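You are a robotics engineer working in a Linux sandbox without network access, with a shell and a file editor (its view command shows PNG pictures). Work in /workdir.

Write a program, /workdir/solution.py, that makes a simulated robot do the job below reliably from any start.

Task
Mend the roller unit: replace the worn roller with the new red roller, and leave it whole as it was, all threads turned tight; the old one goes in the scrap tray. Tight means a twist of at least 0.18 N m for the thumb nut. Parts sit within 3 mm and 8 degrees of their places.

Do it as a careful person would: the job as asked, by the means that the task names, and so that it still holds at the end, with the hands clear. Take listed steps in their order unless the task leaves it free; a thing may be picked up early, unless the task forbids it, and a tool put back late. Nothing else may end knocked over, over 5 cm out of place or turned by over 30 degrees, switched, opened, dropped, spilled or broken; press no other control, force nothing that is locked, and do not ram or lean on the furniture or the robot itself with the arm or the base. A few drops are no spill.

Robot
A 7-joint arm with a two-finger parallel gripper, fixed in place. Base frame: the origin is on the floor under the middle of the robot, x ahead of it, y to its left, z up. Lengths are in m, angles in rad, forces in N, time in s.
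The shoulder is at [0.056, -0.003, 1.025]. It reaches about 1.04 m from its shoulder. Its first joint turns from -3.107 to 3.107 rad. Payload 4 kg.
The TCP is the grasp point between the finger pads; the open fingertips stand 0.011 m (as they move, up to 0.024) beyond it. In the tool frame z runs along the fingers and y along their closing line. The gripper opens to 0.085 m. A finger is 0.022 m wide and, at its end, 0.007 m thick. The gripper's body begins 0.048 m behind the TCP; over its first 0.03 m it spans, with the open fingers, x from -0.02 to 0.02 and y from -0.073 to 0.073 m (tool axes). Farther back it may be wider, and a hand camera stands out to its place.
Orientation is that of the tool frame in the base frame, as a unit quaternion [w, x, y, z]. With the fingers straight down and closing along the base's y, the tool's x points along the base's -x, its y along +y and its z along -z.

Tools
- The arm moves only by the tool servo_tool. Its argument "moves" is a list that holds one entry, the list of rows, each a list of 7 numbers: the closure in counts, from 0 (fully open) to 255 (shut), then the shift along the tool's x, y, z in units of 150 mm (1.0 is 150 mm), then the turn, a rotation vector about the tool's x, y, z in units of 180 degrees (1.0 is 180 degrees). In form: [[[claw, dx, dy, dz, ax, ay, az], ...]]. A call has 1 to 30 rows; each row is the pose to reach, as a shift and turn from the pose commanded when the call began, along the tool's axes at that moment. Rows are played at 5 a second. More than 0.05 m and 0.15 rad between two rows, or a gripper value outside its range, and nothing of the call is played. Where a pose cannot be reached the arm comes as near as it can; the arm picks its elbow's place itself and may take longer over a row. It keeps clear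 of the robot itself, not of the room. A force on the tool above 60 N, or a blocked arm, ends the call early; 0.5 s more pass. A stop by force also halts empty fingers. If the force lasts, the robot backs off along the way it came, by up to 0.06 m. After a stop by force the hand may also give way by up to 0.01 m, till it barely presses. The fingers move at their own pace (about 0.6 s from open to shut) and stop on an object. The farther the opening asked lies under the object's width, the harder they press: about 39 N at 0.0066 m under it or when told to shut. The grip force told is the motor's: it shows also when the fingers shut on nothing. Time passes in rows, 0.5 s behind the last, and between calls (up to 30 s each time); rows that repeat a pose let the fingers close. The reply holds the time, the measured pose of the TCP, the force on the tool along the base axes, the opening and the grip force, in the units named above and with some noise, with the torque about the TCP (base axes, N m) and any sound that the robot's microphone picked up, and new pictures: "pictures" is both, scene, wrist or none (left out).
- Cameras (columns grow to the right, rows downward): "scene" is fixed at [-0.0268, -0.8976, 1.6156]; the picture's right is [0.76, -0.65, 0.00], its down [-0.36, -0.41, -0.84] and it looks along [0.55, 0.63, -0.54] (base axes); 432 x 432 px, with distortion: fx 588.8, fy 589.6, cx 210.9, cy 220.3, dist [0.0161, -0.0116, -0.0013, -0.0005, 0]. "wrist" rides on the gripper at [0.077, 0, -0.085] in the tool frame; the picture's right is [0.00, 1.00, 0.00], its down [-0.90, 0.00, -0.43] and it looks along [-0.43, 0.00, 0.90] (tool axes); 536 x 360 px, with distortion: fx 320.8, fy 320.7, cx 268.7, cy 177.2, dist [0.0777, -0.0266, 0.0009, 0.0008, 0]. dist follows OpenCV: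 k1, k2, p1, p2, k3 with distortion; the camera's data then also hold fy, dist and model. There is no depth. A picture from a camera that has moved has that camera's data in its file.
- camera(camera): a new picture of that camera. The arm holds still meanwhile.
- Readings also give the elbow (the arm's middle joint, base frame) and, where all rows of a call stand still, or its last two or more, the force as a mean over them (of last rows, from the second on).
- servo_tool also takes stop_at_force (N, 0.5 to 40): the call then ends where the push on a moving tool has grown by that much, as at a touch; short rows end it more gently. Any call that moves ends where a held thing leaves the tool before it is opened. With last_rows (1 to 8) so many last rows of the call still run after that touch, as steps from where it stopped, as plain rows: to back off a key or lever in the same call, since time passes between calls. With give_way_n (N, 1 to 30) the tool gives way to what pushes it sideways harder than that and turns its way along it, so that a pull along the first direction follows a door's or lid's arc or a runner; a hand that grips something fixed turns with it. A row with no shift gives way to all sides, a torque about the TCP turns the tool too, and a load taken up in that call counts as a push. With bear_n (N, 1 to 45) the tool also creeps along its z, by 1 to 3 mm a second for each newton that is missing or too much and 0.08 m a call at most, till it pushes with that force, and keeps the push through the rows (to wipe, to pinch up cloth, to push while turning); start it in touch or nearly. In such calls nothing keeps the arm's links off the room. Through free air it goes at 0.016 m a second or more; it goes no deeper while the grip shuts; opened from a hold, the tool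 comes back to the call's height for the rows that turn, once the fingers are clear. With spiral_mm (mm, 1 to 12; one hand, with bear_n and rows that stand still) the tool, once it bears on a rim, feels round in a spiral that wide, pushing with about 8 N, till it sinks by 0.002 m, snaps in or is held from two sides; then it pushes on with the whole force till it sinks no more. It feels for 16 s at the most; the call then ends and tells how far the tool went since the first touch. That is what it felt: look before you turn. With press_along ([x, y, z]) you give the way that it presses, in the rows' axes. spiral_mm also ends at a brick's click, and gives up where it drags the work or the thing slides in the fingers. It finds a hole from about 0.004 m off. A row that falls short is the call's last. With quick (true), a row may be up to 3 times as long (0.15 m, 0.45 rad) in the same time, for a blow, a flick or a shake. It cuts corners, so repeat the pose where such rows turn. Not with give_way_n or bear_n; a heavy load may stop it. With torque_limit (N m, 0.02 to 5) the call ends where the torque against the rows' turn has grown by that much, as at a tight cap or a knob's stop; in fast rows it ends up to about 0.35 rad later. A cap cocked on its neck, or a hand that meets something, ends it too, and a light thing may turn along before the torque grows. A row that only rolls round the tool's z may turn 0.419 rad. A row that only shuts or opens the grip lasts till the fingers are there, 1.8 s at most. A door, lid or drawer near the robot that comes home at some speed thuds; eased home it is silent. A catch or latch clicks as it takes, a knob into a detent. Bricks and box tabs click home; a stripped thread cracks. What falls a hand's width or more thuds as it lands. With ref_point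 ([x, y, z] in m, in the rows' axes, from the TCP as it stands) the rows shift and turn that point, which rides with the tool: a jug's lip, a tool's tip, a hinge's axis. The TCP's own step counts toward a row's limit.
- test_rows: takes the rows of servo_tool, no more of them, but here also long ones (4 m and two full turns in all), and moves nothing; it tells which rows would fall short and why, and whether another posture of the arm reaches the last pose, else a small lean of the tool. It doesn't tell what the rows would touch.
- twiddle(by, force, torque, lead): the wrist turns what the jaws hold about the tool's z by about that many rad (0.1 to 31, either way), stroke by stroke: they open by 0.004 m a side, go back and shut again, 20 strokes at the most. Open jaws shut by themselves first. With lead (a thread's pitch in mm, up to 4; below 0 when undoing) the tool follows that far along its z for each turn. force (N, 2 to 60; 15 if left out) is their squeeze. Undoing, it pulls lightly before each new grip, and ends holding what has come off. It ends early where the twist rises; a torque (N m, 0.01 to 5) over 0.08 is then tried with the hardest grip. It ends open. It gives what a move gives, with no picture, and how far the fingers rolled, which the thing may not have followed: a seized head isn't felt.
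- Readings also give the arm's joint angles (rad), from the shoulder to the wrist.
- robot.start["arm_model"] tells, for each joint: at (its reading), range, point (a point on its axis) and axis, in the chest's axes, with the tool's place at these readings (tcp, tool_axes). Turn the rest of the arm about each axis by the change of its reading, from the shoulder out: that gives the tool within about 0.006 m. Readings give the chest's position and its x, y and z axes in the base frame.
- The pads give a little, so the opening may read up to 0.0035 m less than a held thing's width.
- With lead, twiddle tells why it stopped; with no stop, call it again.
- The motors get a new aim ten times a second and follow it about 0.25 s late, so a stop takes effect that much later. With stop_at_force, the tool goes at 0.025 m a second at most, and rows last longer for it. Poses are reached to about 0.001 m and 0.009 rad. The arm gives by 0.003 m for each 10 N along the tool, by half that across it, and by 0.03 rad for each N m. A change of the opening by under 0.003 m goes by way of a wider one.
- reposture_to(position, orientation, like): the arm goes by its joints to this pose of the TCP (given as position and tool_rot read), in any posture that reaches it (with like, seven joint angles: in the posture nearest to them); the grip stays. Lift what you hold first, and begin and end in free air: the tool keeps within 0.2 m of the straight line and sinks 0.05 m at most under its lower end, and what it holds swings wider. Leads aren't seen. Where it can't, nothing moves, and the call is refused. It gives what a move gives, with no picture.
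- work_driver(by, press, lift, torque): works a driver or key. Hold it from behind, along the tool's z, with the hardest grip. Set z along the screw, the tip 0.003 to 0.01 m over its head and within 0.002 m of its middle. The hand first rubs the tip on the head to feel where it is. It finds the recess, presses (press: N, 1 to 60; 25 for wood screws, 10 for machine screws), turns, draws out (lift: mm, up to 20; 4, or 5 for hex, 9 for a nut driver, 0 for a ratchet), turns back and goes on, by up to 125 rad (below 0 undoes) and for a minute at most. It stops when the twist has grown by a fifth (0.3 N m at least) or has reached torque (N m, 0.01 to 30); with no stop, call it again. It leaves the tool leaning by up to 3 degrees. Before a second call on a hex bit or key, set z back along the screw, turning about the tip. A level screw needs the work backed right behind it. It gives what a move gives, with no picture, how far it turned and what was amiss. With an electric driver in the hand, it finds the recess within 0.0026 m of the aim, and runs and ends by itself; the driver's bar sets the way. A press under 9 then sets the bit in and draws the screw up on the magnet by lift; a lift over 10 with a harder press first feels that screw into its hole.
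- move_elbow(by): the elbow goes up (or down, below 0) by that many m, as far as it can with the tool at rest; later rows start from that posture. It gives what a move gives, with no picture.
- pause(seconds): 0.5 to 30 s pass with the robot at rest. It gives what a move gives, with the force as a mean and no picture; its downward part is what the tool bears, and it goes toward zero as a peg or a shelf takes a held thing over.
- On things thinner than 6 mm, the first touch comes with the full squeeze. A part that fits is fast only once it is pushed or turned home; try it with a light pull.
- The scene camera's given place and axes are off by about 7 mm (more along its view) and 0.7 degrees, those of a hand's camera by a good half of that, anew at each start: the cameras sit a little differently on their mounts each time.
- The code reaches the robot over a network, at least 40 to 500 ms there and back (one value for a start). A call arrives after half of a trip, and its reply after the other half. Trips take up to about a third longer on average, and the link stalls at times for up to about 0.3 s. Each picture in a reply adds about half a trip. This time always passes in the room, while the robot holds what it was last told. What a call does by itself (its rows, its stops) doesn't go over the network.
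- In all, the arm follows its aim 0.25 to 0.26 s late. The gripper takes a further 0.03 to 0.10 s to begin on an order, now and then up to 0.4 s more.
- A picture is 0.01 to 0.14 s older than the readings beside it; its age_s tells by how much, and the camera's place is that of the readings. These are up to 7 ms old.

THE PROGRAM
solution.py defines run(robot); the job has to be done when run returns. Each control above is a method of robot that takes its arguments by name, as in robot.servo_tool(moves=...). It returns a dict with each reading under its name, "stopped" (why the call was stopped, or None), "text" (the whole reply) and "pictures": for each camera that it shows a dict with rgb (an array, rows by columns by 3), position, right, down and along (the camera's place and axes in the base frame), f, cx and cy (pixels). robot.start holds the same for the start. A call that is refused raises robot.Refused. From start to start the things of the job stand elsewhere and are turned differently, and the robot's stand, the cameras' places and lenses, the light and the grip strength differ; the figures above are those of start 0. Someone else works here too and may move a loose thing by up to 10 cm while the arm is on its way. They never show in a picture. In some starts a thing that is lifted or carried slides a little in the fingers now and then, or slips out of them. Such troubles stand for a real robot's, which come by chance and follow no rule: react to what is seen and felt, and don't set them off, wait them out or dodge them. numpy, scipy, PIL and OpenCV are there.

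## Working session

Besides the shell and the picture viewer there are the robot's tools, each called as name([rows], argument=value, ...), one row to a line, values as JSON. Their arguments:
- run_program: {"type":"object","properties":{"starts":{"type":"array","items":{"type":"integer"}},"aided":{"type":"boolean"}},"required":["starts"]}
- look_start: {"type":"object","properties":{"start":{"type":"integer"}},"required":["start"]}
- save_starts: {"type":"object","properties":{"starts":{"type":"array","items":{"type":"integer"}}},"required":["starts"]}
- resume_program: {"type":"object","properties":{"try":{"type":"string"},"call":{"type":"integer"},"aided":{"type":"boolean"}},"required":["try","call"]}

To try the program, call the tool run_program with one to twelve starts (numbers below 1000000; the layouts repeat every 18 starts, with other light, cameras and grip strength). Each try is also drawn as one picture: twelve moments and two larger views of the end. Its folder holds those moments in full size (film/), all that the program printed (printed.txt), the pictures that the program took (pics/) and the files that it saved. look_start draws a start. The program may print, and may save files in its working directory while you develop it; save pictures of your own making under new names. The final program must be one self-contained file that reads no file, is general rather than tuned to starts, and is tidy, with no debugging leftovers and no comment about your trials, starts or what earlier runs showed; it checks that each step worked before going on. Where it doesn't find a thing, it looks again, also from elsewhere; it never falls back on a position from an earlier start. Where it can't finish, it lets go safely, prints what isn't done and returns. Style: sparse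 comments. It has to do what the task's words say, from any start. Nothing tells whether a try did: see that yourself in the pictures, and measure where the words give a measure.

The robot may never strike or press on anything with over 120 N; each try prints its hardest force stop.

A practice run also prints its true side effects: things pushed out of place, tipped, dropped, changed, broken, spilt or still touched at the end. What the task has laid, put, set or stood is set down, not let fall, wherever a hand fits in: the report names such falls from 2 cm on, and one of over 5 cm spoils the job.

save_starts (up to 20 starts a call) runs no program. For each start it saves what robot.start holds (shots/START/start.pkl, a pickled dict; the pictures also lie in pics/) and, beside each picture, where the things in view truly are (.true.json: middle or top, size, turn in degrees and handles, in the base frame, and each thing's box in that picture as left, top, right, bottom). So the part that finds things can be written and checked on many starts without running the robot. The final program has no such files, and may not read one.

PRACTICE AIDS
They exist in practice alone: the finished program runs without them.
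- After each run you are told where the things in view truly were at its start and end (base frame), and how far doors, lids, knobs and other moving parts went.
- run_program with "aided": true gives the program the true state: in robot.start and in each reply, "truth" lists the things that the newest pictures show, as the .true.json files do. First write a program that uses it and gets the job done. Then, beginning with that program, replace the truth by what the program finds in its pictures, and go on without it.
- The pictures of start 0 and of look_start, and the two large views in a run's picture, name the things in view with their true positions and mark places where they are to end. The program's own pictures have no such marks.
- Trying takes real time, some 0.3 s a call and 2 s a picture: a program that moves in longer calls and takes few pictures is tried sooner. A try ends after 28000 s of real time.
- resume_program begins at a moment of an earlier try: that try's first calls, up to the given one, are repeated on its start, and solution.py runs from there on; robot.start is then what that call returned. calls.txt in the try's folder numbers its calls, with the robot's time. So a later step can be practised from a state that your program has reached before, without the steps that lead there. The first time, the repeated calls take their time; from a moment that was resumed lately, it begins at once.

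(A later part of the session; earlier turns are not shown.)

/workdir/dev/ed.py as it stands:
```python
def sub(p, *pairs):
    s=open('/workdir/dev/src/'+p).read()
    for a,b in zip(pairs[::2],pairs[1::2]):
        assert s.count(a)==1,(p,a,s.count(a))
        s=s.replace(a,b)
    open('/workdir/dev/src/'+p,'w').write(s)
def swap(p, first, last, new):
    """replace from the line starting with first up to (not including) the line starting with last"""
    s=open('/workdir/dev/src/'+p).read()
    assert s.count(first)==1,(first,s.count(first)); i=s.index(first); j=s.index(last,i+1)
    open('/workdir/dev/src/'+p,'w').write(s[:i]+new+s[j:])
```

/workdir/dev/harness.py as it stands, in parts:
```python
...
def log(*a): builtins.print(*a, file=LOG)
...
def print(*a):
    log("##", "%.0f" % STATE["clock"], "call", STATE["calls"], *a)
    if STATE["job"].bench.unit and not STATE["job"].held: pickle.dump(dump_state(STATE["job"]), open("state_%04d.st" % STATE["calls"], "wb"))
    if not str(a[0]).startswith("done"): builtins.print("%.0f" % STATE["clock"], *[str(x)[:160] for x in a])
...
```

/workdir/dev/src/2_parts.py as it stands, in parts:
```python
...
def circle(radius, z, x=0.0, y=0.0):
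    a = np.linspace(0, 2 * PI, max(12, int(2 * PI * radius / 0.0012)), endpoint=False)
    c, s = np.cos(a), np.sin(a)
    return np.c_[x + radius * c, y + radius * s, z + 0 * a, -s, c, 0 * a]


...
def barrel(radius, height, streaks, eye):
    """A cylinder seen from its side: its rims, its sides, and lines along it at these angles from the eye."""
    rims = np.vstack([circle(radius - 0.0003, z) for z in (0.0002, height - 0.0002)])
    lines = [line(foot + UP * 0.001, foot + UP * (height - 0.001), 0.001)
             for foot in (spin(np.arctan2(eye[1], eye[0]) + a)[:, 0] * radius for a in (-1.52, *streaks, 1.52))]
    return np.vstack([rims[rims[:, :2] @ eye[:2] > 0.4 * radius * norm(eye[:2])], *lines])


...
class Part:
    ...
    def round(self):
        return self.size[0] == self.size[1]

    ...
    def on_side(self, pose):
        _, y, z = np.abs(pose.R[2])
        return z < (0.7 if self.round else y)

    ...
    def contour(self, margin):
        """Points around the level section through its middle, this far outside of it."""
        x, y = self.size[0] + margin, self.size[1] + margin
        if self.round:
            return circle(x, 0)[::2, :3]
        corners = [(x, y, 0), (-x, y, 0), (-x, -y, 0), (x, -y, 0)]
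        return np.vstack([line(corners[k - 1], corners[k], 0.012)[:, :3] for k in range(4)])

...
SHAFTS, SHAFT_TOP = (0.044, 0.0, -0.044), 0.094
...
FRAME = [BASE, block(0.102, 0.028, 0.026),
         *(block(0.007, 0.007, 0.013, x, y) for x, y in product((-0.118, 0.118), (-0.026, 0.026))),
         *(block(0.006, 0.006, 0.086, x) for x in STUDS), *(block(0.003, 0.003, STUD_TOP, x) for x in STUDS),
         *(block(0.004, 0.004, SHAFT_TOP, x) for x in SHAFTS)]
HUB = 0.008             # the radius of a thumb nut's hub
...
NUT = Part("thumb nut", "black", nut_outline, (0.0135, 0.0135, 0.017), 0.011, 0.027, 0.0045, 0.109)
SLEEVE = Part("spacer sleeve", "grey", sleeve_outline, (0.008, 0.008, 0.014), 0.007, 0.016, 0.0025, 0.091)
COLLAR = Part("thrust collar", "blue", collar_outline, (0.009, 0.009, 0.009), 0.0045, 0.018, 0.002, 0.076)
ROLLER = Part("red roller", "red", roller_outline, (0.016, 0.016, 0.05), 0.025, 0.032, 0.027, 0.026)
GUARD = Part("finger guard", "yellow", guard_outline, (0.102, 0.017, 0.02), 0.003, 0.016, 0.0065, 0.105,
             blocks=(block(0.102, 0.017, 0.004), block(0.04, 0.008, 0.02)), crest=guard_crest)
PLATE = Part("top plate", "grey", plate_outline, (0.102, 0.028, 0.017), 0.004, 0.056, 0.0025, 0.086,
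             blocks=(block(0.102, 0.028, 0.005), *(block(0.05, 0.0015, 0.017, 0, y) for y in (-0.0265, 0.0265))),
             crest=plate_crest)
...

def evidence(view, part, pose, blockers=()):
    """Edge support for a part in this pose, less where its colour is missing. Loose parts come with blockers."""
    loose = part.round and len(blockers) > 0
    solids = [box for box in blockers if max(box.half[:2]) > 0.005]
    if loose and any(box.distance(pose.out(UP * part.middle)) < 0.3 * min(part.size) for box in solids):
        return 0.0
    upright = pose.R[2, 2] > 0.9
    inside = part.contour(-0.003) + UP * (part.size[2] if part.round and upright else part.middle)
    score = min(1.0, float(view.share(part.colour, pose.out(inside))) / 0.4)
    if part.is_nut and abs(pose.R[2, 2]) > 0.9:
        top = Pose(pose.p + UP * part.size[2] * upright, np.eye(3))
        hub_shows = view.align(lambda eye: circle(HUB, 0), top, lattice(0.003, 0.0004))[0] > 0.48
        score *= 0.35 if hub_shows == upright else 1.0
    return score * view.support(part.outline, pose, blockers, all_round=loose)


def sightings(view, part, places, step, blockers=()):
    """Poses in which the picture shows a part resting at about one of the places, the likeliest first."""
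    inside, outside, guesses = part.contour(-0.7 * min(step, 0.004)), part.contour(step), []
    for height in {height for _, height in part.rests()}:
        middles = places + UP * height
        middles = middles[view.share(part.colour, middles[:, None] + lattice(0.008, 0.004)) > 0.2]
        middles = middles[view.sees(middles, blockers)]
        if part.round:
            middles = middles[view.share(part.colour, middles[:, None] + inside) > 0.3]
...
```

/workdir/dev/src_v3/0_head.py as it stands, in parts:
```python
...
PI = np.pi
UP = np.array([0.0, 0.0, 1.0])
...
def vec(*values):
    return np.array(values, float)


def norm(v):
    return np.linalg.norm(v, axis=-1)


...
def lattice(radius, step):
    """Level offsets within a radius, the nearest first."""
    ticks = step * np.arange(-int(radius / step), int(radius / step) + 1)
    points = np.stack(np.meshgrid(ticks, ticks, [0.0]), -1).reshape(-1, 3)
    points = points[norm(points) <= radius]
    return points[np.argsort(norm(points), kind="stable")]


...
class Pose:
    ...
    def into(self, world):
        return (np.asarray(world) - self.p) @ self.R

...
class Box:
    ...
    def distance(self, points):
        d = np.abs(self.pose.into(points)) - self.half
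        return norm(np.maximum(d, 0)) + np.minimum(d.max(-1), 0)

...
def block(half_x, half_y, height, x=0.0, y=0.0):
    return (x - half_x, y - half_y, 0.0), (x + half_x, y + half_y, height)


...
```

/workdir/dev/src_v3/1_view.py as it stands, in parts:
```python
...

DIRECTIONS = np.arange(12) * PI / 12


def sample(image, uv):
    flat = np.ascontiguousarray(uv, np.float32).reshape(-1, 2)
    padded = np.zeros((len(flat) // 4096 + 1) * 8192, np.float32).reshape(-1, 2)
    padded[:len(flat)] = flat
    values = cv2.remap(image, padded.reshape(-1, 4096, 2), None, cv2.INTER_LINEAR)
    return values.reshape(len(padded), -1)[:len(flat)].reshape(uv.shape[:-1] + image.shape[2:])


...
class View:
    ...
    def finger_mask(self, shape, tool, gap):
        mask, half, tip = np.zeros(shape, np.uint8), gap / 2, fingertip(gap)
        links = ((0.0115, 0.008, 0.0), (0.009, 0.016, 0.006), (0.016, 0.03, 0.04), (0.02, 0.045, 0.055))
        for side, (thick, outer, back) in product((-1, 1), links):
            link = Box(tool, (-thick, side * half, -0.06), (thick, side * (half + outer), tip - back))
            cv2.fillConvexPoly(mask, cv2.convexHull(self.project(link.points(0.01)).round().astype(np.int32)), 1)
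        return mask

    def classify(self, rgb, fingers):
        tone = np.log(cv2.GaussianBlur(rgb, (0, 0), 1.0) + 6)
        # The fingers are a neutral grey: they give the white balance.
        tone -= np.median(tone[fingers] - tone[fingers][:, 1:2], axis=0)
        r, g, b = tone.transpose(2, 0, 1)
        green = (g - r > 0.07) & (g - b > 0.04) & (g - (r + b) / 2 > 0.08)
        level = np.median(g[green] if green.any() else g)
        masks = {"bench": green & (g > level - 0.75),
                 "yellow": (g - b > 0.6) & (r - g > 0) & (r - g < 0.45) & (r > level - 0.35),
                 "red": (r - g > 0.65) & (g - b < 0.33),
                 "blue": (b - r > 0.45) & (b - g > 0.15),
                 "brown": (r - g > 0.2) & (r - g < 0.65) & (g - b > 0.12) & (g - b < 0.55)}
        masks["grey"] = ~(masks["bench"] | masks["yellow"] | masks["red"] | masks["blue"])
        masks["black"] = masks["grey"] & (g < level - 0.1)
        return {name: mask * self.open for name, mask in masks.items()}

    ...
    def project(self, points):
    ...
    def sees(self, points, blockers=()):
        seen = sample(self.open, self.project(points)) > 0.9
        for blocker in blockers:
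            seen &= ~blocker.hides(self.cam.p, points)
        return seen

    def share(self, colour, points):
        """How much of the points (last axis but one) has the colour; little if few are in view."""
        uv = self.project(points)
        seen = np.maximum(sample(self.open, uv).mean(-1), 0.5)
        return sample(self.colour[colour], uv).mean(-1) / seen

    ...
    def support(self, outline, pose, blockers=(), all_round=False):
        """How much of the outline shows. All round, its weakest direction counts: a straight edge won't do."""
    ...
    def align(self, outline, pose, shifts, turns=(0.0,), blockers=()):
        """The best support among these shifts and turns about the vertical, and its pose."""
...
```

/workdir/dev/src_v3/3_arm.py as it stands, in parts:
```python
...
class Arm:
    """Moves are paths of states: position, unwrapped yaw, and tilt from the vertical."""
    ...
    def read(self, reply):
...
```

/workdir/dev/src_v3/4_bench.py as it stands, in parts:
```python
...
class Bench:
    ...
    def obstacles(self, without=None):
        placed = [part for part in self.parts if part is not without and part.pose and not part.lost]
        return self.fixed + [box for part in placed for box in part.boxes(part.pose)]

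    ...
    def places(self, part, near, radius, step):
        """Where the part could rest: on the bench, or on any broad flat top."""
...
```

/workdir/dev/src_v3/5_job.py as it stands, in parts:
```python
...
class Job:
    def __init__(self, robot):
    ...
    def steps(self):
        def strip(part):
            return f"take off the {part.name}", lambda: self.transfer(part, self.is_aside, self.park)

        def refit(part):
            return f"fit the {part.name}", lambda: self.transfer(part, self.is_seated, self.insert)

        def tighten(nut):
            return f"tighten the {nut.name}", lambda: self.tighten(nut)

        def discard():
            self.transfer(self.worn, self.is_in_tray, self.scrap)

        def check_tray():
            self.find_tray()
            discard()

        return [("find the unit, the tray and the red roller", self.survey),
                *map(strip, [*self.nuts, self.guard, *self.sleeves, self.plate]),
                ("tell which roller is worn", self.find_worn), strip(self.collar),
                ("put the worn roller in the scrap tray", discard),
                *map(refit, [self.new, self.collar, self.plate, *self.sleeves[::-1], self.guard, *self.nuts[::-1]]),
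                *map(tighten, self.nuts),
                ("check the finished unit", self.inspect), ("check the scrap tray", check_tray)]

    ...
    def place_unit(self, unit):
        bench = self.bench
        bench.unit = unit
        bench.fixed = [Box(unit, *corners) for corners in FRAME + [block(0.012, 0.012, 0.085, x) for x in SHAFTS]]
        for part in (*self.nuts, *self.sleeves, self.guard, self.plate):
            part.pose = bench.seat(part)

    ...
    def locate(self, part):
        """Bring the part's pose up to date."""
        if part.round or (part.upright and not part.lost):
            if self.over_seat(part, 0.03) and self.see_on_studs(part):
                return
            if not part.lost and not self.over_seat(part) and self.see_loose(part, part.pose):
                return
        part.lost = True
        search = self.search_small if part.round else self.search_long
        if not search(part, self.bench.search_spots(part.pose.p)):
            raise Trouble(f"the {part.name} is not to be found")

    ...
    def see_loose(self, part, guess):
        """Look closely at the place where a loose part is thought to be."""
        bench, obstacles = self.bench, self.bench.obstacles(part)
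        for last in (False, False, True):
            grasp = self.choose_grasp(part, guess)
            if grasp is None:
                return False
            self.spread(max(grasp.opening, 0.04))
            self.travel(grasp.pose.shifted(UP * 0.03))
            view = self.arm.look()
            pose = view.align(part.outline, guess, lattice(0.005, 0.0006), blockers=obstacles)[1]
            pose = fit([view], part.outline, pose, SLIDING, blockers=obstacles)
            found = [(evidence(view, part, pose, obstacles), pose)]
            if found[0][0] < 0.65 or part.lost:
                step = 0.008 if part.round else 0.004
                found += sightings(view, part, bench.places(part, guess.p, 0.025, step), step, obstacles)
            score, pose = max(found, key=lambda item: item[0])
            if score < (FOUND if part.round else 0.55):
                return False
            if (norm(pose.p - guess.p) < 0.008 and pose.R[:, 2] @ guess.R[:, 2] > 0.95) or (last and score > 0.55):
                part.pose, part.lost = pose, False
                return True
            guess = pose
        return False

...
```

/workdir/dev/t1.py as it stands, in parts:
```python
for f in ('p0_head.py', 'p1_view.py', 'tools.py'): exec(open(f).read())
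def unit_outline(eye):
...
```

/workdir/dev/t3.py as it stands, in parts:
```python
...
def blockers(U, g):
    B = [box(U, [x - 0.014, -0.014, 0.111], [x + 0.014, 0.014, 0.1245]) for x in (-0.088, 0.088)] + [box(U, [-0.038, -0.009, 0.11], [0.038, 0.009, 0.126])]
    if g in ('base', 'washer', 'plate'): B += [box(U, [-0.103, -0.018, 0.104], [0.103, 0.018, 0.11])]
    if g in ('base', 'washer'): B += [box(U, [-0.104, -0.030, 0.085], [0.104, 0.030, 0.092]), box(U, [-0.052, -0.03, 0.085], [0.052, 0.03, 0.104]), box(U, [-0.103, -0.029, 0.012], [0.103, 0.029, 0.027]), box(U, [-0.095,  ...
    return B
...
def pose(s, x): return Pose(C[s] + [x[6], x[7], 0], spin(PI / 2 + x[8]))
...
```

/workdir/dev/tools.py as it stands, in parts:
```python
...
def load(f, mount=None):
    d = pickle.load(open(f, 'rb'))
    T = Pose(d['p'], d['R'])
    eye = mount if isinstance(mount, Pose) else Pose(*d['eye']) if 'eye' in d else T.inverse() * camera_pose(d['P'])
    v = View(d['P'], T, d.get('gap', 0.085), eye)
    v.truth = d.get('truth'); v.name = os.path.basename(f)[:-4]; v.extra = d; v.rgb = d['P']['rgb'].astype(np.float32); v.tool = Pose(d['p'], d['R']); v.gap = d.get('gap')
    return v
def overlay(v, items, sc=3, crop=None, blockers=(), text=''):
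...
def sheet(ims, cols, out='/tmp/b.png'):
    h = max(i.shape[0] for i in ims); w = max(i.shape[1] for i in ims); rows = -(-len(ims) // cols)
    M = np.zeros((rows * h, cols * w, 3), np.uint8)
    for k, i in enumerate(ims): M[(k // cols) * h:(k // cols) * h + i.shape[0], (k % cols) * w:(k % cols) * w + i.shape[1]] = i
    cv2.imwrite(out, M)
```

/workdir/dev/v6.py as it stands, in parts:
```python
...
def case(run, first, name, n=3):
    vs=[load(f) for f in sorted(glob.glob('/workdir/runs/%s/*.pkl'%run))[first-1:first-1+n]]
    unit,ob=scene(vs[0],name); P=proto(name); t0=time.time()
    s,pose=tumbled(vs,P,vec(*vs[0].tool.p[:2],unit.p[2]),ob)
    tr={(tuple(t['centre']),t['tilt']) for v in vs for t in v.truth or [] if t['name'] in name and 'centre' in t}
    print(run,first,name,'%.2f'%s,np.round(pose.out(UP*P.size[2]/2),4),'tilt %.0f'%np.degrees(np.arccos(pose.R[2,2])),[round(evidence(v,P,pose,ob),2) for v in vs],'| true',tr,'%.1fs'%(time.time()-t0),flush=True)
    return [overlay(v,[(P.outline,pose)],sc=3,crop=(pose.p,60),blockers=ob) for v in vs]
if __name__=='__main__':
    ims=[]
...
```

View /tmp/b.png

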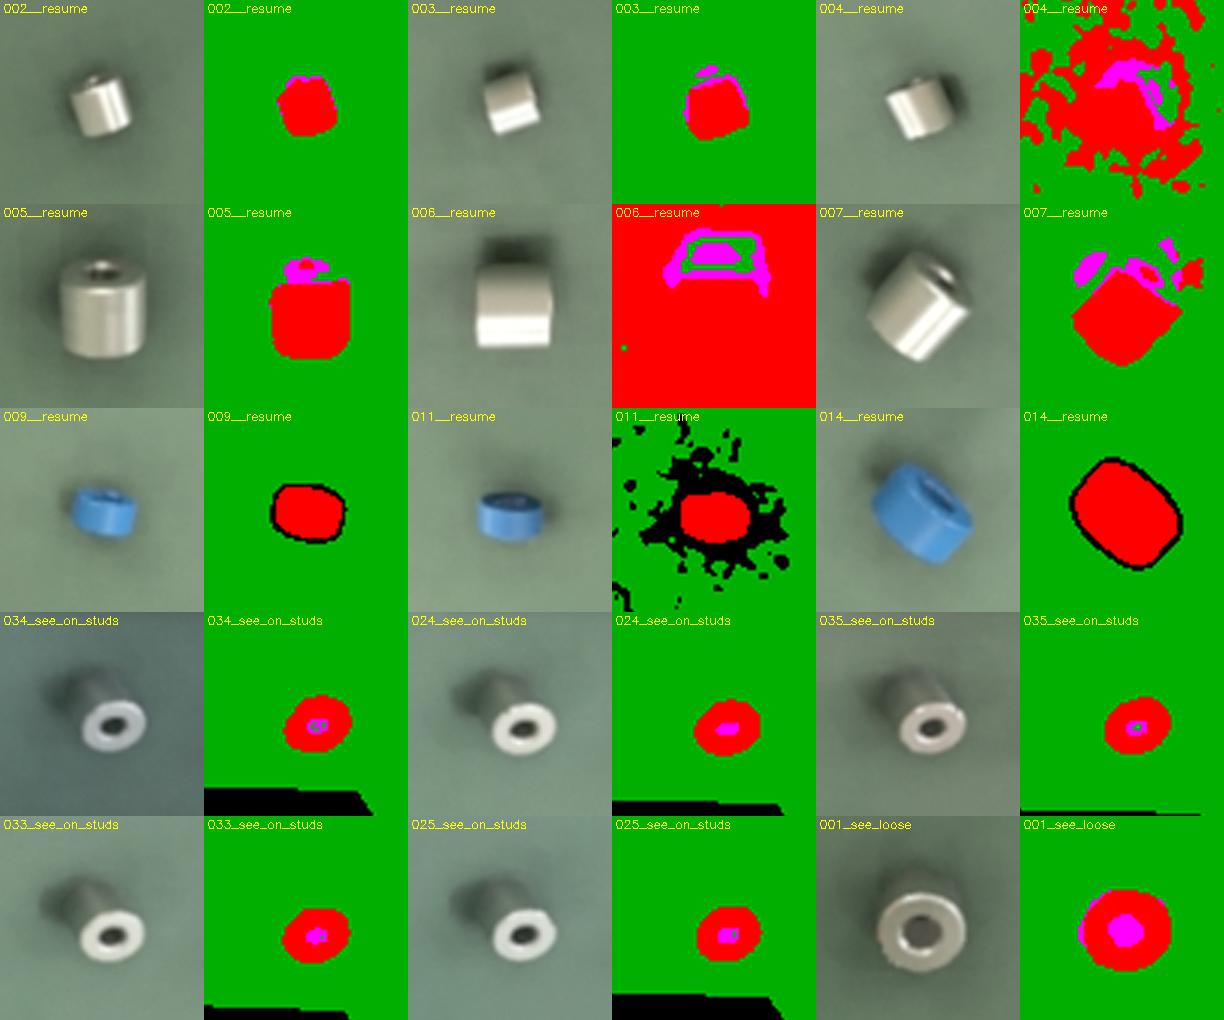

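```bash
cd /workdir; cat > /tmp/a.py <<'E'
exec(open('/workdir/dev/tools.py').read())
for r in sorted(glob.glob('/workdir/runs/0*/')):
    if int(r.split('/')[-2][:3]) not in (8,9,19,25,26): continue
    out=[]
    for f in sorted(glob.glob(r+'*.pkl'))[::2]:
        d=pickle.load(open(f,'rb'))
        if not d.get('unit') or d.get('held'): continue
        v=load(f); unit=Pose(*d['unit'])
        obst=[Box(unit,*block(.14,.05,.13))]+[Box(Pose(p[0],p[1]),*block(.11,.07,.05)) if n in('scrap tray','finger guard','top plate') else Box(Pose(p[0],p[1]),*block(.03,.03,.05)) for n,p in d['parts'].items()]
        pts=unit.out(lattice(.35,.01)+vec(0,.1,0)); pts=pts[(unit.into(pts)[:,1]>-.03)&(pts[:,0]>.38)&(pts[:,1]>-.45)]; pts=pts[v.sees(pts,obst)]
        if len(pts)<30: continue
        fing=v.finger_mask(v.rgb.shape[:2],v.tool,v.gap)>0
        tone=np.log(cv2.GaussianBlur(v.rgb,(0,0),1.)+6); wb=np.median(tone[fing]-tone[fing][:,1:2],axis=0)
        t=sample(tone,v.project(pts)); raw=np.median(t-t[:,1:2],axis=0); c=raw-wb
        out.append((*wb[[0,2]],*raw[[0,2]],-c[0],-c[2],-(c[0]+c[2])/2,sample(v.colour['bench'],v.project(pts)).mean(), np.median(v.rgb[fing][:,1])))
    o=np.array(out)
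    if len(o): print(r[14:26].ljust(12),len(o),'wb r %.2f..%.2f b %.2f..%.2f | raw r %.2f..%.2f b %.2f..%.2f | g-r %.2f..%.2f g-b %.2f..%.2f green %.2f..%.2f | share min %.2f | fing %.0f..%.0f'%(*np.c_[o.min(0),o.max(0)][:7].ravel(),o[:,7].min(),o[:,8].min(),o[:,8].max()))
E
python3 /tmp/a.py
```

```text
008_start0/  9 wb r -0.03..-0.00 b -0.06..-0.01 | raw r -0.22..-0.17 b -0.14..-0.10 | g-r 0.15..0.21 g-b 0.04..0.12 green 0.09..0.17 | share min 0.30 | fing 58..74
008_start11/ 7 wb r -0.05..-0.03 b 0.03..0.03 | raw r -0.25..-0.22 b -0.09..-0.06 | g-r 0.19..0.21 g-b 0.09..0.12 green 0.14..0.16 | share min 1.00 | fing 45..56
008_start3/  14 wb r -0.07..-0.04 b -0.04..-0.00 | raw r -0.29..-0.20 b -0.14..-0.07 | g-r 0.15..0.23 g-b 0.04..0.14 green 0.09..0.18 | share min 0.48 | fing 39..54
008_start5/  11 wb r -0.01..0.01 b -0.05..-0.04 | raw r -0.22..-0.17 b -0.18..-0.16 | g-r 0.18..0.22 g-b 0.11..0.14 green 0.14..0.18 | share min 1.00 | fing 42..48
009_start0/  32 wb r -0.03..0.00 b -0.07..-0.00 | raw r -0.23..-0.18 b -0.15..-0.10 | g-r 0.16..0.22 g-b 0.03..0.15 green 0.10..0.17 | share min 0.30 | fing 46..76
009_start12/ 14 wb r 0.07..0.09 b -0.16..-0.11 | raw r -0.16..-0.10 b -0.25..-0.21 | g-r 0.17..0.24 g-b 0.05..0.14 green 0.11..0.19 | share min 0.58 | fing 39..58
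009_start14/ 10 wb r -0.02..0.01 b -0.08..-0.05 | raw r -0.23..-0.19 b -0.17..-0.15 | g-r 0.19..0.22 g-b 0.07..0.12 green 0.13..0.17 | share min 0.98 | fing 58..80
009_start7/  27 wb r 0.03..0.07 b -0.11..-0.05 | raw r -0.18..-0.12 b -0.19..-0.15 | g-r 0.18..0.23 g-b 0.05..0.14 green 0.11..0.18 | share min 0.69 | fing 49..85
019_start12/ 14 wb r 0.04..0.09 b -0.17..-0.11 | raw r -0.15..-0.10 b -0.25..-0.22 | g-r 0.14..0.24 g-b 0.05..0.13 green 0.09..0.18 | share min 0.62 | fing 25..61
025_start14/ 22 wb r -0.02..0.02 b -0.12..-0.04 | raw r -0.23..-0.19 b -0.18..-0.15 | g-r 0.17..0.22 g-b 0.04..0.14 green 0.12..0.18 | share min 0.50 | fing 46..82
025_start4/  24 wb r -0.04..-0.00 b -0.07..-0.04 | raw r -0.25..-0.20 b -0.17..-0.14 | g-r 0.17..0.24 g-b 0.06..0.12 green 0.12..0.18 | share min 0.96 | fing 46..85
025_start6/  15 wb r -0.01..0.02 b -0.11..-0.04 | raw r -0.21..-0.16 b -0.20..-0.15 | g-r 0.15..0.22 g-b 0.03..0.16 green 0.09..0.19 | share min 0.22 | fing 58..86
025_start9/  22 wb r -0.04..0.03 b -0.19..-0.10 | raw r -0.21..-0.15 b -0.24..-0.20 | g-r 0.13..0.23 g-b 0.03..0.13 green 0.08..0.18 | share min 0.28 | fing 38..60
026_start9/  9 wb r -0.01..0.03 b -0.17..-0.09 | raw r -0.21..-0.16 b -0.24..-0.21 | g-r 0.17..0.23 g-b 0.05..0.14 green 0.11..0.18 | share min 0.95 | fing 39..58
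```

```bash
cd /workdir; python3 - <<'E'
exec(open('dev/ed.py').read())
sub('1_view.py', '''        # The fingers are a neutral grey: they give the white balance.
        tone -= np.median(tone[fingers] - tone[fingers][:, 1:2], axis=0)
''', '''        # The grey fingers give a rough white balance, the green bench a finer one.
        tone -= np.median(tone[fingers] - tone[fingers][:, 1:2], axis=0)
        cast = tone - tone[..., 1:2] - BENCH_GREEN
        if (norm(cast) < 0.12).mean() > 0.05:
            tone -= np.median(cast[norm(cast) < 0.12], axis=0)
''', 'DIRECTIONS = np.arange(12) * PI / 12\n', 'DIRECTIONS = np.arange(12) * PI / 12\nBENCH_GREEN = vec(-0.2, 0.0, -0.11)     # logarithms of red, green and blue over green\n')
swap('2_parts.py', 'def evidence', 'def sightings', '''def evidence(view, part, pose, blockers=()):
    """Edge support for a part in this pose, less where its colour is missing. Loose parts come with blockers."""
    loose = part.round and len(blockers) > 0
    solids = [box for box in blockers if max(box.half[:2]) > 0.005]
    if loose and any(box.distance(pose.out(UP * part.middle)) < 0.3 * min(part.size) for box in solids):
        return 0.0
    upright, (radius, _, height) = pose.R[2, 2] > 0.9, part.size
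    if loose and part.on_side(pose):
        inside = barrel(radius, height, (-0.8, 0.0, 0.8), pose.into(view.cam.p))[:, :3]
        inside = 0.75 * inside + 0.25 * UP * part.middle
        score = float(view.share(part.colour, pose.out(inside))) / 0.8
    else:
        inside = part.contour(-0.003) + UP * (height if part.round and upright else part.middle)
        score = float(view.share(part.colour, pose.out(inside))) / (0.8 if loose else 0.4)
    score = min(score, 1.0)
    if part.is_nut and abs(pose.R[2, 2]) > 0.9:
        top = Pose(pose.p + UP * height * upright, np.eye(3))
        hub_shows = view.align(lambda eye: circle(HUB, 0), top, lattice(0.003, 0.0004))[0] > 0.48
        score *= 0.35 if hub_shows == upright else 1.0
    return score * view.support(part.outline, pose, blockers, all_round=loose)


''')
E
export OMP_NUM_THREADS=1; python3 /tmp/a.py | sed 's/wb r.*share/share/' | tr '\n' ';'; echo; (timeout 550 python3 dev/v7.py src sleeve,collar > /tmp/o1.txt 2>&1) & (timeout 550 python3 dev/v7.py src nut,roller > /tmp/o2.txt 2>&1); wait; cat /tmp/o1.txt /tmp/o2.txt | cut -c1-170
```

```text
008_start0/  9 share min 0.98 | fing 58..74;008_start11/ 7 share min 1.00 | fing 45..56;008_start3/  14 share min 0.79 | fing 39..54;008_start5/  11 share min 1.00 | fing 42..48;009_start0/  32 share min 0.97 | fing 46..76;009_start12/ 14 share min 0.98 | fing 39..58;009_start14/ 10 share min 0.99 | fing 58..80;009_start7/  27 share min 0.98 | fing 49..85;019_start12/ 14 share min 0.77 | fing 25..61;025_start14/ 22 share min 0.99 | fing 46..82;025_start4/  24 share min 0.96 | fing 46..85;025_start6/  15 share min 0.96 | fing 58..86;025_start9/  22 share min 0.93 | fing 38..60;026_start9/  9 share min 0.95 | fing 39..58;
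('spacer sleeve', False, np.False_) 34 true min/10%/med 0.65 0.68 0.77 wrong med/max 0.24 0.42 margin min 0.38 losses 0
('spacer sleeve', False, np.True_) 27 true min/10%/med 0.49 0.57 0.64 wrong med/max 0.25 0.31 margin min 0.24 losses 0
('spacer sleeve', True, np.False_) 3 true min/10%/med 0.43 0.45 0.53 wrong med/max 0.35 0.55 margin min -0.02 losses 1
('spacer sleeve', True, np.True_) 3 true min/10%/med 0.39 0.42 0.57 wrong med/max 0.38 0.42 margin min -0.03 losses 1
('thrust collar', False, np.False_) 21 true min/10%/med 0.85 0.89 0.91 wrong med/max 0.40 0.46 margin min 0.46 losses 0
('thrust collar', False, np.True_) 5 true min/10%/med 0.76 0.76 0.84 wrong med/max 0.47 0.52 margin min 0.25 losses 0
('thrust collar', True, np.False_) 3 true min/10%/med 0.54 0.57 0.70 wrong med/max 0.48 0.50 margin min 0.17 losses 0
('thrust collar', True, np.True_) 3 true min/10%/med 0.43 0.46 0.58 wrong med/max 0.40 0.57 margin min 0.00 losses 0
   ('spacer sleeve', True, np.True_) 0.39 0.42 026_start9/004__resume.pkl
   ('spacer sleeve', True, np.False_) 0.53 0.55 026_start9/006__resume.pkl
   ('spacer sleeve', True, np.False_) 0.43 0.33 026_start9/007__resume.pkl
   ('thrust collar', True, np.True_) 0.58 0.57 026_start9/009__resume.pkl
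   ('thrust collar', True, np.True_) 0.43 0.36 026_start9/011__resume.pkl
('red roller', False, np.False_) 16 true min/10%/med 0.80 0.82 0.84 wrong med/max 0.18 0.35 margin min 0.48 losses 0
('red roller', False, np.True_) 17 true min/10%/med 0.80 0.82 0.90 wrong med/max 0.30 0.45 margin min 0.36 losses 0
('red roller', True, np.False_) 12 true min/10%/med 0.61 0.76 0.84 wrong med/max 0.33 0.37 margin min 0.28 losses 0
('red roller', True, np.True_) 1 true min/10%/med 0.64 0.64 0.64 wrong med/max 0.34 0.34 margin min 0.29 losses 0
('thumb nut', False, np.False_) 34 true min/10%/med 0.65 0.68 0.73 wrong med/max 0.40 0.52 margin min 0.16 losses 0
('thumb nut', False, np.True_) 52 true min/10%/med 0.51 0.62 0.75 wrong med/max 0.50 0.59 margin min 0.00 losses 0
('thumb nut', True, np.False_) 1 true min/10%/med 0.85 0.85 0.85 wrong med/max 0.59 0.59 margin min 0.26 losses 0
('worn roller', False, np.False_) 9 true min/10%/med 0.68 0.69 0.77 wrong med/max 0.20 0.30 margin min 0.48 losses 0
('worn roller', False, np.True_) 4 true min/10%/med 0.78 0.79 0.81 wrong med/max 0.26 0.32 margin min 0.49 losses 0
('worn roller', True, np.False_) 5 true min/10%/med 0.67 0.68 0.72 wrong med/max 0.37 0.39 margin min 0.34 losses 0
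('worn roller', True, np.True_) 3 true min/10%/med 0.52 0.54 0.61 wrong med/max 0.29 0.32 margin min 0.24 losses 0
   ('thumb nut', False, np.True_) 0.57 0.49 019_start12/008_lookouts.pkl
   ('thumb nut', False, np.True_) 0.62 0.53 021_start12/005_lookouts.pkl
   ('thumb nut', False, np.True_) 0.62 0.59 021_start12/005_lookouts.pkl
   ('thumb nut', False, np.True_) 0.61 0.54 024_start12/011_lookouts.pkl
   ('thumb nut', False, np.True_) 0.51 0.51 025_start4/020_see_on_studs.pkl
   ('thumb nut', False, np.True_) 0.51 0.46 025_start9/024_lookouts.pkl
```

```bash
cd /workdir; python3 - <<'E'
exec(open('dev/ed.py').read())
sub('1_view.py', '''        masks["black"] = masks["grey"] & (g < level - 0.1)
''', '''        masks["black"], masks["pale"] = masks["grey"] & (g < level - 0.1), masks["grey"] & (g > level - 0.1)
''')
sub('2_parts.py', '"spacer sleeve", "grey"', '"spacer sleeve", "pale"',
'''    return score * view.support(part.outline, pose, blockers, all_round=loose)
''', '''    around = pose.out(UP * part.middle) + circle(np.hypot(radius, height / 2) + 0.003, 0)[:, :3]
    return score * view.support(part.outline, pose, blockers, all_round=loose and view.share("bench", around) < 0.85)
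''')
E
export OMP_NUM_THREADS=1; (timeout 550 python3 dev/v7.py src sleeve,collar > /tmp/o1.txt 2>&1) & (timeout 550 python3 dev/v7.py src nut,roller > /tmp/o2.txt 2>&1); wait; cat /tmp/o1.txt /tmp/o2.txt | cut -c1-170
```

```text
('spacer sleeve', False, np.False_) 34 true min/10%/med 0.75 0.78 0.84 wrong med/max 0.32 0.42 margin min 0.40 losses 0
('spacer sleeve', False, np.True_) 27 true min/10%/med 0.49 0.57 0.66 wrong med/max 0.31 0.40 margin min 0.24 losses 0
('spacer sleeve', True, np.False_) 3 true min/10%/med 0.70 0.71 0.74 wrong med/max 0.55 0.60 margin min 0.16 losses 0
('spacer sleeve', True, np.True_) 3 true min/10%/med 0.69 0.70 0.73 wrong med/max 0.57 0.58 margin min 0.12 losses 0
('thrust collar', False, np.False_) 21 true min/10%/med 0.85 0.95 0.96 wrong med/max 0.42 0.46 margin min 0.46 losses 0
('thrust collar', False, np.True_) 5 true min/10%/med 0.76 0.76 0.85 wrong med/max 0.47 0.52 margin min 0.25 losses 0
('thrust collar', True, np.False_) 3 true min/10%/med 0.67 0.70 0.81 wrong med/max 0.54 0.56 margin min 0.14 losses 0
('thrust collar', True, np.True_) 3 true min/10%/med 0.70 0.70 0.73 wrong med/max 0.57 0.68 margin min 0.05 losses 0
   ('thrust collar', True, np.True_) 0.73 0.68 026_start9/009__resume.pkl
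('red roller', False, np.False_) 16 true min/10%/med 0.80 0.82 0.85 wrong med/max 0.21 0.37 margin min 0.48 losses 0
('red roller', False, np.True_) 17 true min/10%/med 0.80 0.88 0.90 wrong med/max 0.35 0.45 margin min 0.36 losses 0
('red roller', True, np.False_) 12 true min/10%/med 0.75 0.77 0.85 wrong med/max 0.33 0.37 margin min 0.43 losses 0
('red roller', True, np.True_) 1 true min/10%/med 0.75 0.75 0.75 wrong med/max 0.34 0.34 margin min 0.40 losses 0
('thumb nut', False, np.False_) 34 true min/10%/med 0.75 0.78 0.82 wrong med/max 0.42 0.52 margin min 0.30 losses 0
('thumb nut', False, np.True_) 52 true min/10%/med 0.57 0.74 0.80 wrong med/max 0.50 0.68 margin min 0.03 losses 0
('thumb nut', True, np.False_) 1 true min/10%/med 0.90 0.90 0.90 wrong med/max 0.74 0.74 margin min 0.16 losses 0
('worn roller', False, np.False_) 9 true min/10%/med 0.68 0.69 0.77 wrong med/max 0.20 0.30 margin min 0.48 losses 0
('worn roller', False, np.True_) 4 true min/10%/med 0.78 0.79 0.81 wrong med/max 0.26 0.32 margin min 0.49 losses 0
('worn roller', True, np.False_) 5 true min/10%/med 0.67 0.69 0.73 wrong med/max 0.37 0.39 margin min 0.34 losses 0
('worn roller', True, np.True_) 3 true min/10%/med 0.61 0.63 0.70 wrong med/max 0.29 0.32 margin min 0.32 losses 0
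   ('thumb nut', False, np.True_) 0.57 0.49 019_start12/008_lookouts.pkl
   ('thumb nut', False, np.True_) 0.62 0.59 021_start12/005_lookouts.pkl
```

```bash
cd /workdir; python3 - <<'E'
exec(open('dev/ed.py').read())
sub('5_job.py', 'if found[0][0] < 0.65 or part.lost:', 'if found[0][0] < 0.72 or part.lost:')
E
cat > dev/v8.py <<'E'
"""false sightings: v8.py run run ..."""
import sys
exec(open('/workdir/dev/tools.py').read())
def bench_of(d):
    job = Job.__new__(Job)
    class R: pass
    Arm_init = Arm.__init__; Arm.__init__ = lambda s, r: None
    Job.__init__(job, None); Arm.__init__ = Arm_init
    b = job.bench; b.level = d['unit'][0][2]; job.place_unit(Pose(*d['unit'])); b.inland[:] = -0.2
    for q in b.parts:
        if q.name in d['parts']: p = d['parts'][q.name]; q.pose, q.lost, q.station = Pose(p[0], p[1]), p[2], p[3]
    if job.worn.pose: del b.fixed[len(FRAME) + SHAFTS.index(job.worn.station)]
    return job
if __name__ == '__main__':
  out = []
  for r in sys.argv[2:]:
    fs = [f for f in sorted(glob.glob('/workdir/runs/%s/*.pkl' % r)) if any(w in f for w in ('lookouts', 'find_worn', 'see_on', 'see_loose'))]
    for f in fs[::3]:
        v = load(f); d = v.extra; job = bench_of(d); b = job.bench
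        for part, key in ((job.sleeves[1], 'spacer sleeve'), (job.collar, 'thrust collar'), (job.nuts[0], 'thumb nut')):
            spot = vec(*v.tool.p[:2], b.level); pl = b.places(part, spot, 0.2, 0.008); pl = pl[(pl[:, 0] < b.unit.p[0] + .07) & (pl[:, 0] > .34)]
            for s, p in sightings(v, part, pl, 0.008, b.obstacles(part))[:2]:
                c = p.out(UP * part.middle)
                if s > 0.34 and all(norm(c - t['centre']) > 0.02 for t in v.truth if t['name'] == key):
                    print(f[14:], key, '%.2f' % s, np.round(b.unit.into(c), 3), 'up %.0f' % p.R[2, 2], flush=True)
                    out.append((s, overlay(v, [(part.outline, p)], sc=3, crop=(c, 34), text='%.2f' % s)))
  if out: sheet([im for s, im in sorted(out, key=lambda o: -o[0])[:12]], 6, sys.argv[1])
E
export OMP_NUM_THREADS=1; (timeout 560 python3 dev/v8.py /tmp/b.png 025_start9 025_start4 > /tmp/o1.txt 2>&1) & (timeout 560 python3 dev/v8.py /tmp/c.png 025_start14 009_start7 > /tmp/o2.txt 2>&1); wait; cat /tmp/o1.txt /tmp/o2.txt | sort -t' ' -k4 -r | cut -c1-130 | head -40; cat /tmp/o1.txt /tmp/o2.txt | wc -l
```

```text
0
```

```bash
cd /workdir; export OMP_NUM_THREADS=1; sed -i 's/if s > 0.34 and all/if s > float(os.environ.get("T", 0.34)) and all/' dev/v8.py; time (T=0.1 timeout 100 python3 dev/v8.py /tmp/b.png 025_start9 2>&1 | head -12); grep -h "PIC" runs/025_start9/log.txt | head -0
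```

```text
025_start9/026_see_loose.pkl spacer sleeve 0.24 [-0.1   -0.018  0.034] up -0
025_start9/040_see_loose.pkl thumb nut 0.26 [-0.123 -0.012  0.021] up 0
025_start9/043_see_loose.pkl thumb nut 0.24 [-0.123 -0.012  0.021] up -0
025_start9/043_see_loose.pkl thumb nut 0.12 [-0.121 -0.014  0.021] up -0
025_start9/048_see_on_studs.pkl thumb nut 0.13 [ 0.198 -0.056  0.011] up 1
025_start9/057_see_on_studs.pkl thumb nut 0.29 [ 0.193 -0.029  0.014] up 0
025_start9/057_see_on_studs.pkl thumb nut 0.18 [ 0.193 -0.029  0.014] up 0
real	0m42.585s
user	0m42.290s
sys	0m0.282s
```

```bash
cd /workdir; cat > /tmp/a.py <<'E'
exec(open('/workdir/dev/tools.py').read())
res={}
for f in sorted(glob.glob('/workdir/runs/0*/*.pkl')):
    if int(f.split('/')[-2][:3])<8 or not ('gauge' in f or 'see_on' in f): continue
    d=pickle.load(open(f,'rb'))
    if not d.get('unit'): continue
    unit=Pose(*d['unit'])
    if 'gauge' in f:
        if not d['held']: continue
        v=load(f); pose=v.tool*Pose(*d['held'][1:]); name=d['held'][0]
        part={'sleeve':SLEEVE,'nut':NUT,'collar':COLLAR,'roller':ROLLER,'guard':GUARD,'plate':PLATE}[name.split()[-1]]
        inside=part.contour(-.003)+UP*(part.size[2] if part.round else part.middle)
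        res.setdefault(('gauge',part.name),[]).append(round(float(v.share(part.colour,pose.out(inside))),2))
    elif abs(d['gap']-0.03)<0.0012:
        v=load(f)
        for t in d['truth']:
            if t['name']=='spacer sleeve' and norm((vec(*t['centre'])-d['p'])[:2])<.005:
                res.setdefault(('studs','sleeve'),[]).append(round(float(v.share('pale',vec(*t['centre'])+SLEEVE.contour(-.003)+UP*.007)),2))
for k,v in res.items(): print(k,len(v),sorted(v)[:8])
E
python3 /tmp/a.py
```

```text
('studs', 'sleeve') 41 [0.46, 0.61, 0.69, 0.77, 0.78, 0.78, 0.81, 0.83]
('gauge', 'red roller') 8 [1.0, 1.0, 1.0, 1.0, 1.0, 1.0, 1.0, 1.0]
('gauge', 'thrust collar') 8 [1.0, 1.0, 1.0, 1.0, 1.0, 1.0, 1.0, 1.0]
('gauge', 'top plate') 8 [1.0, 1.0, 1.0, 1.0, 1.0, 1.0, 1.0, 1.0]
('gauge', 'spacer sleeve') 22 [0.0, 0.0, 0.0, 0.0, 0.0, 0.07, 0.08, 0.08]
('gauge', 'finger guard') 20 [0.57, 0.61, 0.66, 0.67, 0.67, 0.67, 0.67, 0.67]
('gauge', 'thumb nut') 18 [1.0, 1.0, 1.0, 1.0, 1.0, 1.0, 1.0, 1.0]
```

```bash
cd /workdir; python3 - <<'E'
exec(open('dev/ed.py').read())
sub('2_parts.py', '"spacer sleeve", "pale"', '"spacer sleeve", "grey"')
E
cat > /tmp/a.py <<'E'
exec(open('/workdir/dev/tools.py').read())
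res={}
for f in sorted(glob.glob('/workdir/runs/0*/*.pkl'))[::2]:
    if int(f.split('/')[-2][:3])<8 or not ('see_loose' in f or 'lookouts' in f): continue
    d=pickle.load(open(f,'rb'))
    if not d.get('unit'): continue
    unit=Pose(*d['unit']); lvl=unit.p[2]; obst=[Box(unit,*k) for k in FRAME]; v=None
    for t in d['truth']:
        c=vec(*t.get('centre',(0,0,9)))
        if t['name'] in('thumb nut','spacer sleeve') and c[2]<lvl+.02 and norm((c-d['p'])[:2])<.06:
            v=v or load(f)
            for part in ([SLEEVE, replace(SLEEVE,colour='pale')] if t['name']=='thumb nut' else [NUT]):
                s=sightings(v,part,vec(*c[:2],lvl)+lattice(.02,.008),.008,obst)
                res.setdefault((t['name'],part.name,part.colour,bool(d['p'][2]>lvl+.12)),[]).append(round(s[0][0],2) if s else 0)
for k,v in res.items(): print(k,len(v),sorted(v)[::-1][:8])
E
python3 /tmp/a.py
```

```text
('thumb nut', 'spacer sleeve', 'grey', False) 36 [0.76, 0.62, 0.6, 0.31, 0.28, 0.26, 0.25, 0.24]
('thumb nut', 'spacer sleeve', 'pale', False) 36 [0.1, 0, 0, 0, 0, 0, 0, 0]
('spacer sleeve', 'thumb nut', 'black', False) 36 [0.61, 0.48, 0, 0, 0, 0, 0, 0]
('thumb nut', 'spacer sleeve', 'grey', True) 4 [0.55, 0.12, 0.11, 0.09]
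('thumb nut', 'spacer sleeve', 'pale', True) 4 [0, 0, 0, 0]
('spacer sleeve', 'thumb nut', 'black', True) 1 [0]
```

```bash
cd /workdir; python3 - <<'E'
exec(open('dev/ed.py').read())
sub('1_view.py', '''        masks["black"], masks["pale"] = masks["grey"] & (g < level - 0.1), masks["grey"] & (g > level - 0.1)
        return {name: mask * self.open for name, mask in masks.items()}
''', '''        masks["black"] = masks["grey"] & (g < level - 0.1)
        masks["steel"] = masks["grey"] - 0.62 * masks["black"]      # it may mirror the dark hand
        return {name: np.float32(mask) * self.open for name, mask in masks.items()}
''')
sub('2_parts.py', '"spacer sleeve", "grey"', '"spacer sleeve", "steel"')
E
sed -i "s/\[SLEEVE, replace(SLEEVE,colour='pale')\]/[SLEEVE]/" /tmp/a.py; export OMP_NUM_THREADS=1; (python3 /tmp/a.py > /tmp/o2.txt 2>&1) & (timeout 550 python3 dev/v7.py src sleeve > /tmp/o1.txt 2>&1); wait; cat /tmp/o1.txt /tmp/o2.txt; grep -h "ev gauge.*sleeve" runs/0*/log.txt | awk '{print $6}' | sort | head -4; grep -h "ev see_on_studs.*sleeve" runs/0*/log.txt | awk '{print $6}' | sort | awk '$1>0.2' | head -12 | tr '\n' ' '
dev/res.sh runs/026_start9/state_0055.st '
for part in (job.sleeves[0], job.collar):
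    part.pose, part.lost = Pose(part.pose.p + vec(0.03, -0.02, 0.1), np.eye(3)), True
    job.transfer(part, job.is_aside, job.park)
    print("righted", part.name, np.round(part.pose.p, 4))
job.transfer(job.sleeves[1], lambda p, n=[0]: (n.append(0), len(n) > 2)[1], job.park)
print("moved", np.round(job.sleeves[1].pose.p, 4))
'
```

```text
('spacer sleeve', False, np.False_) 34 true min/10%/med 0.75 0.78 0.84 wrong med/max 0.32 0.42 margin min 0.40 losses 0
('spacer sleeve', False, np.True_) 27 true min/10%/med 0.49 0.57 0.66 wrong med/max 0.31 0.40 margin min 0.23 losses 0
('spacer sleeve', True, np.False_) 3 true min/10%/med 0.70 0.71 0.74 wrong med/max 0.55 0.60 margin min 0.16 losses 0
('spacer sleeve', True, np.True_) 3 true min/10%/med 0.69 0.70 0.73 wrong med/max 0.57 0.59 margin min 0.12 losses 0
('thumb nut', 'spacer sleeve', 'steel', False) 36 [0.76, 0.29, 0.29, 0.15, 0.13, 0.12, 0.12, 0.12]
('spacer sleeve', 'thumb nut', 'black', False) 36 [0.61, 0.48, 0, 0, 0, 0, 0, 0]
('thumb nut', 'spacer sleeve', 'steel', True) 4 [0.26, 0.1, 0.08, 0.05]
('spacer sleeve', 'thumb nut', 'black', True) 1 [0]
0.25
0.31
0.40
0.40
0.44 0.44 0.45 0.45 0.46 0.47 0.49 0.50 0.50 0.51 0.54 0.55 1890 solution.py
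```

resume_program(try="026_start9", call=332, aided=true)

```text
start 9: the program ran to its end; ended at 942 s after 71 calls; force stops 0; side effects: none; picture: runs/027_start9/film.png
truly, at the start (base frame, m): red roller middle [0.66, -0.228, 0.765], turned -143.0 degrees; knurled roller middle [0.66, -0.05, 0.791], turned -90.0 degrees; guide roller middle [0.66, -0.094, 0.791], turned -90.0 degrees; top plate middle [0.66, -0.05, 0.834], turned -90.0 degrees; finger guard middle [0.66, -0.05, 0.855], turned -90.0 degrees; spacer sleeve middle [0.66, 0.038, 0.838], turned -90.0 degrees; thumb nut middle [0.66, 0.038, 0.857], turned -90.0 degrees; thumb nut middle [0.66, -0.138, 0.857], turned -90.0 degrees; worn roller middle [0.66, -0.006, 0.791], turned -90.0 degrees; unit scrap top [0.683, 0.231, 0.744], turned -98.0 degrees
truly, at the end (base frame, m): red roller middle [0.66, -0.228, 0.765], turned -143.0 degrees; knurled roller middle [0.66, -0.05, 0.791], turned -90.0 degrees; guide roller middle [0.66, -0.094, 0.791], turned -90.0 degrees; thrust collar middle [0.47, -0.307, 0.744], turned -63.0 degrees; thrust collar middle [0.66, -0.05, 0.82], turned -90.0 degrees; thrust collar middle [0.66, -0.094, 0.82], turned -90.0 degrees; top plate middle [0.53, -0.05, 0.748], turned -90.0 degrees; finger guard middle [0.45, -0.05, 0.75], turned -90.0 degrees; spacer sleeve middle [0.537, 0.086, 0.747], turned -45.0 degrees; spacer sleeve middle [0.583, -0.166, 0.747], turned -7.0 degrees; thumb nut middle [0.475, 0.091, 0.748], turned 89.0 degrees; thumb nut middle [0.606, -0.156, 0.748], turned -147.0 degrees; worn roller middle [0.66, -0.006, 0.791], turned -90.0 degrees; unit scrap top [0.683, 0.231, 0.744], turned -98.0 degrees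; roller unit leaflet middle [0.956, -0.072, 0.873], turned -84.0 degrees; scrap tray middle [0.683, 0.231, 0.759], turned -98.0 degrees
823 left spacer sleeve: it slipped out of the fingers
858 righted left spacer sleeve [0.5365 0.0859 0.7398]
915 righted thrust collar [ 0.4701 -0.3063  0.7398]
938 right spacer sleeve: the fingers met something on the way down
942 moved [ 0.5831 -0.166   0.7398]
clock 942 calls 71 pics 13
```

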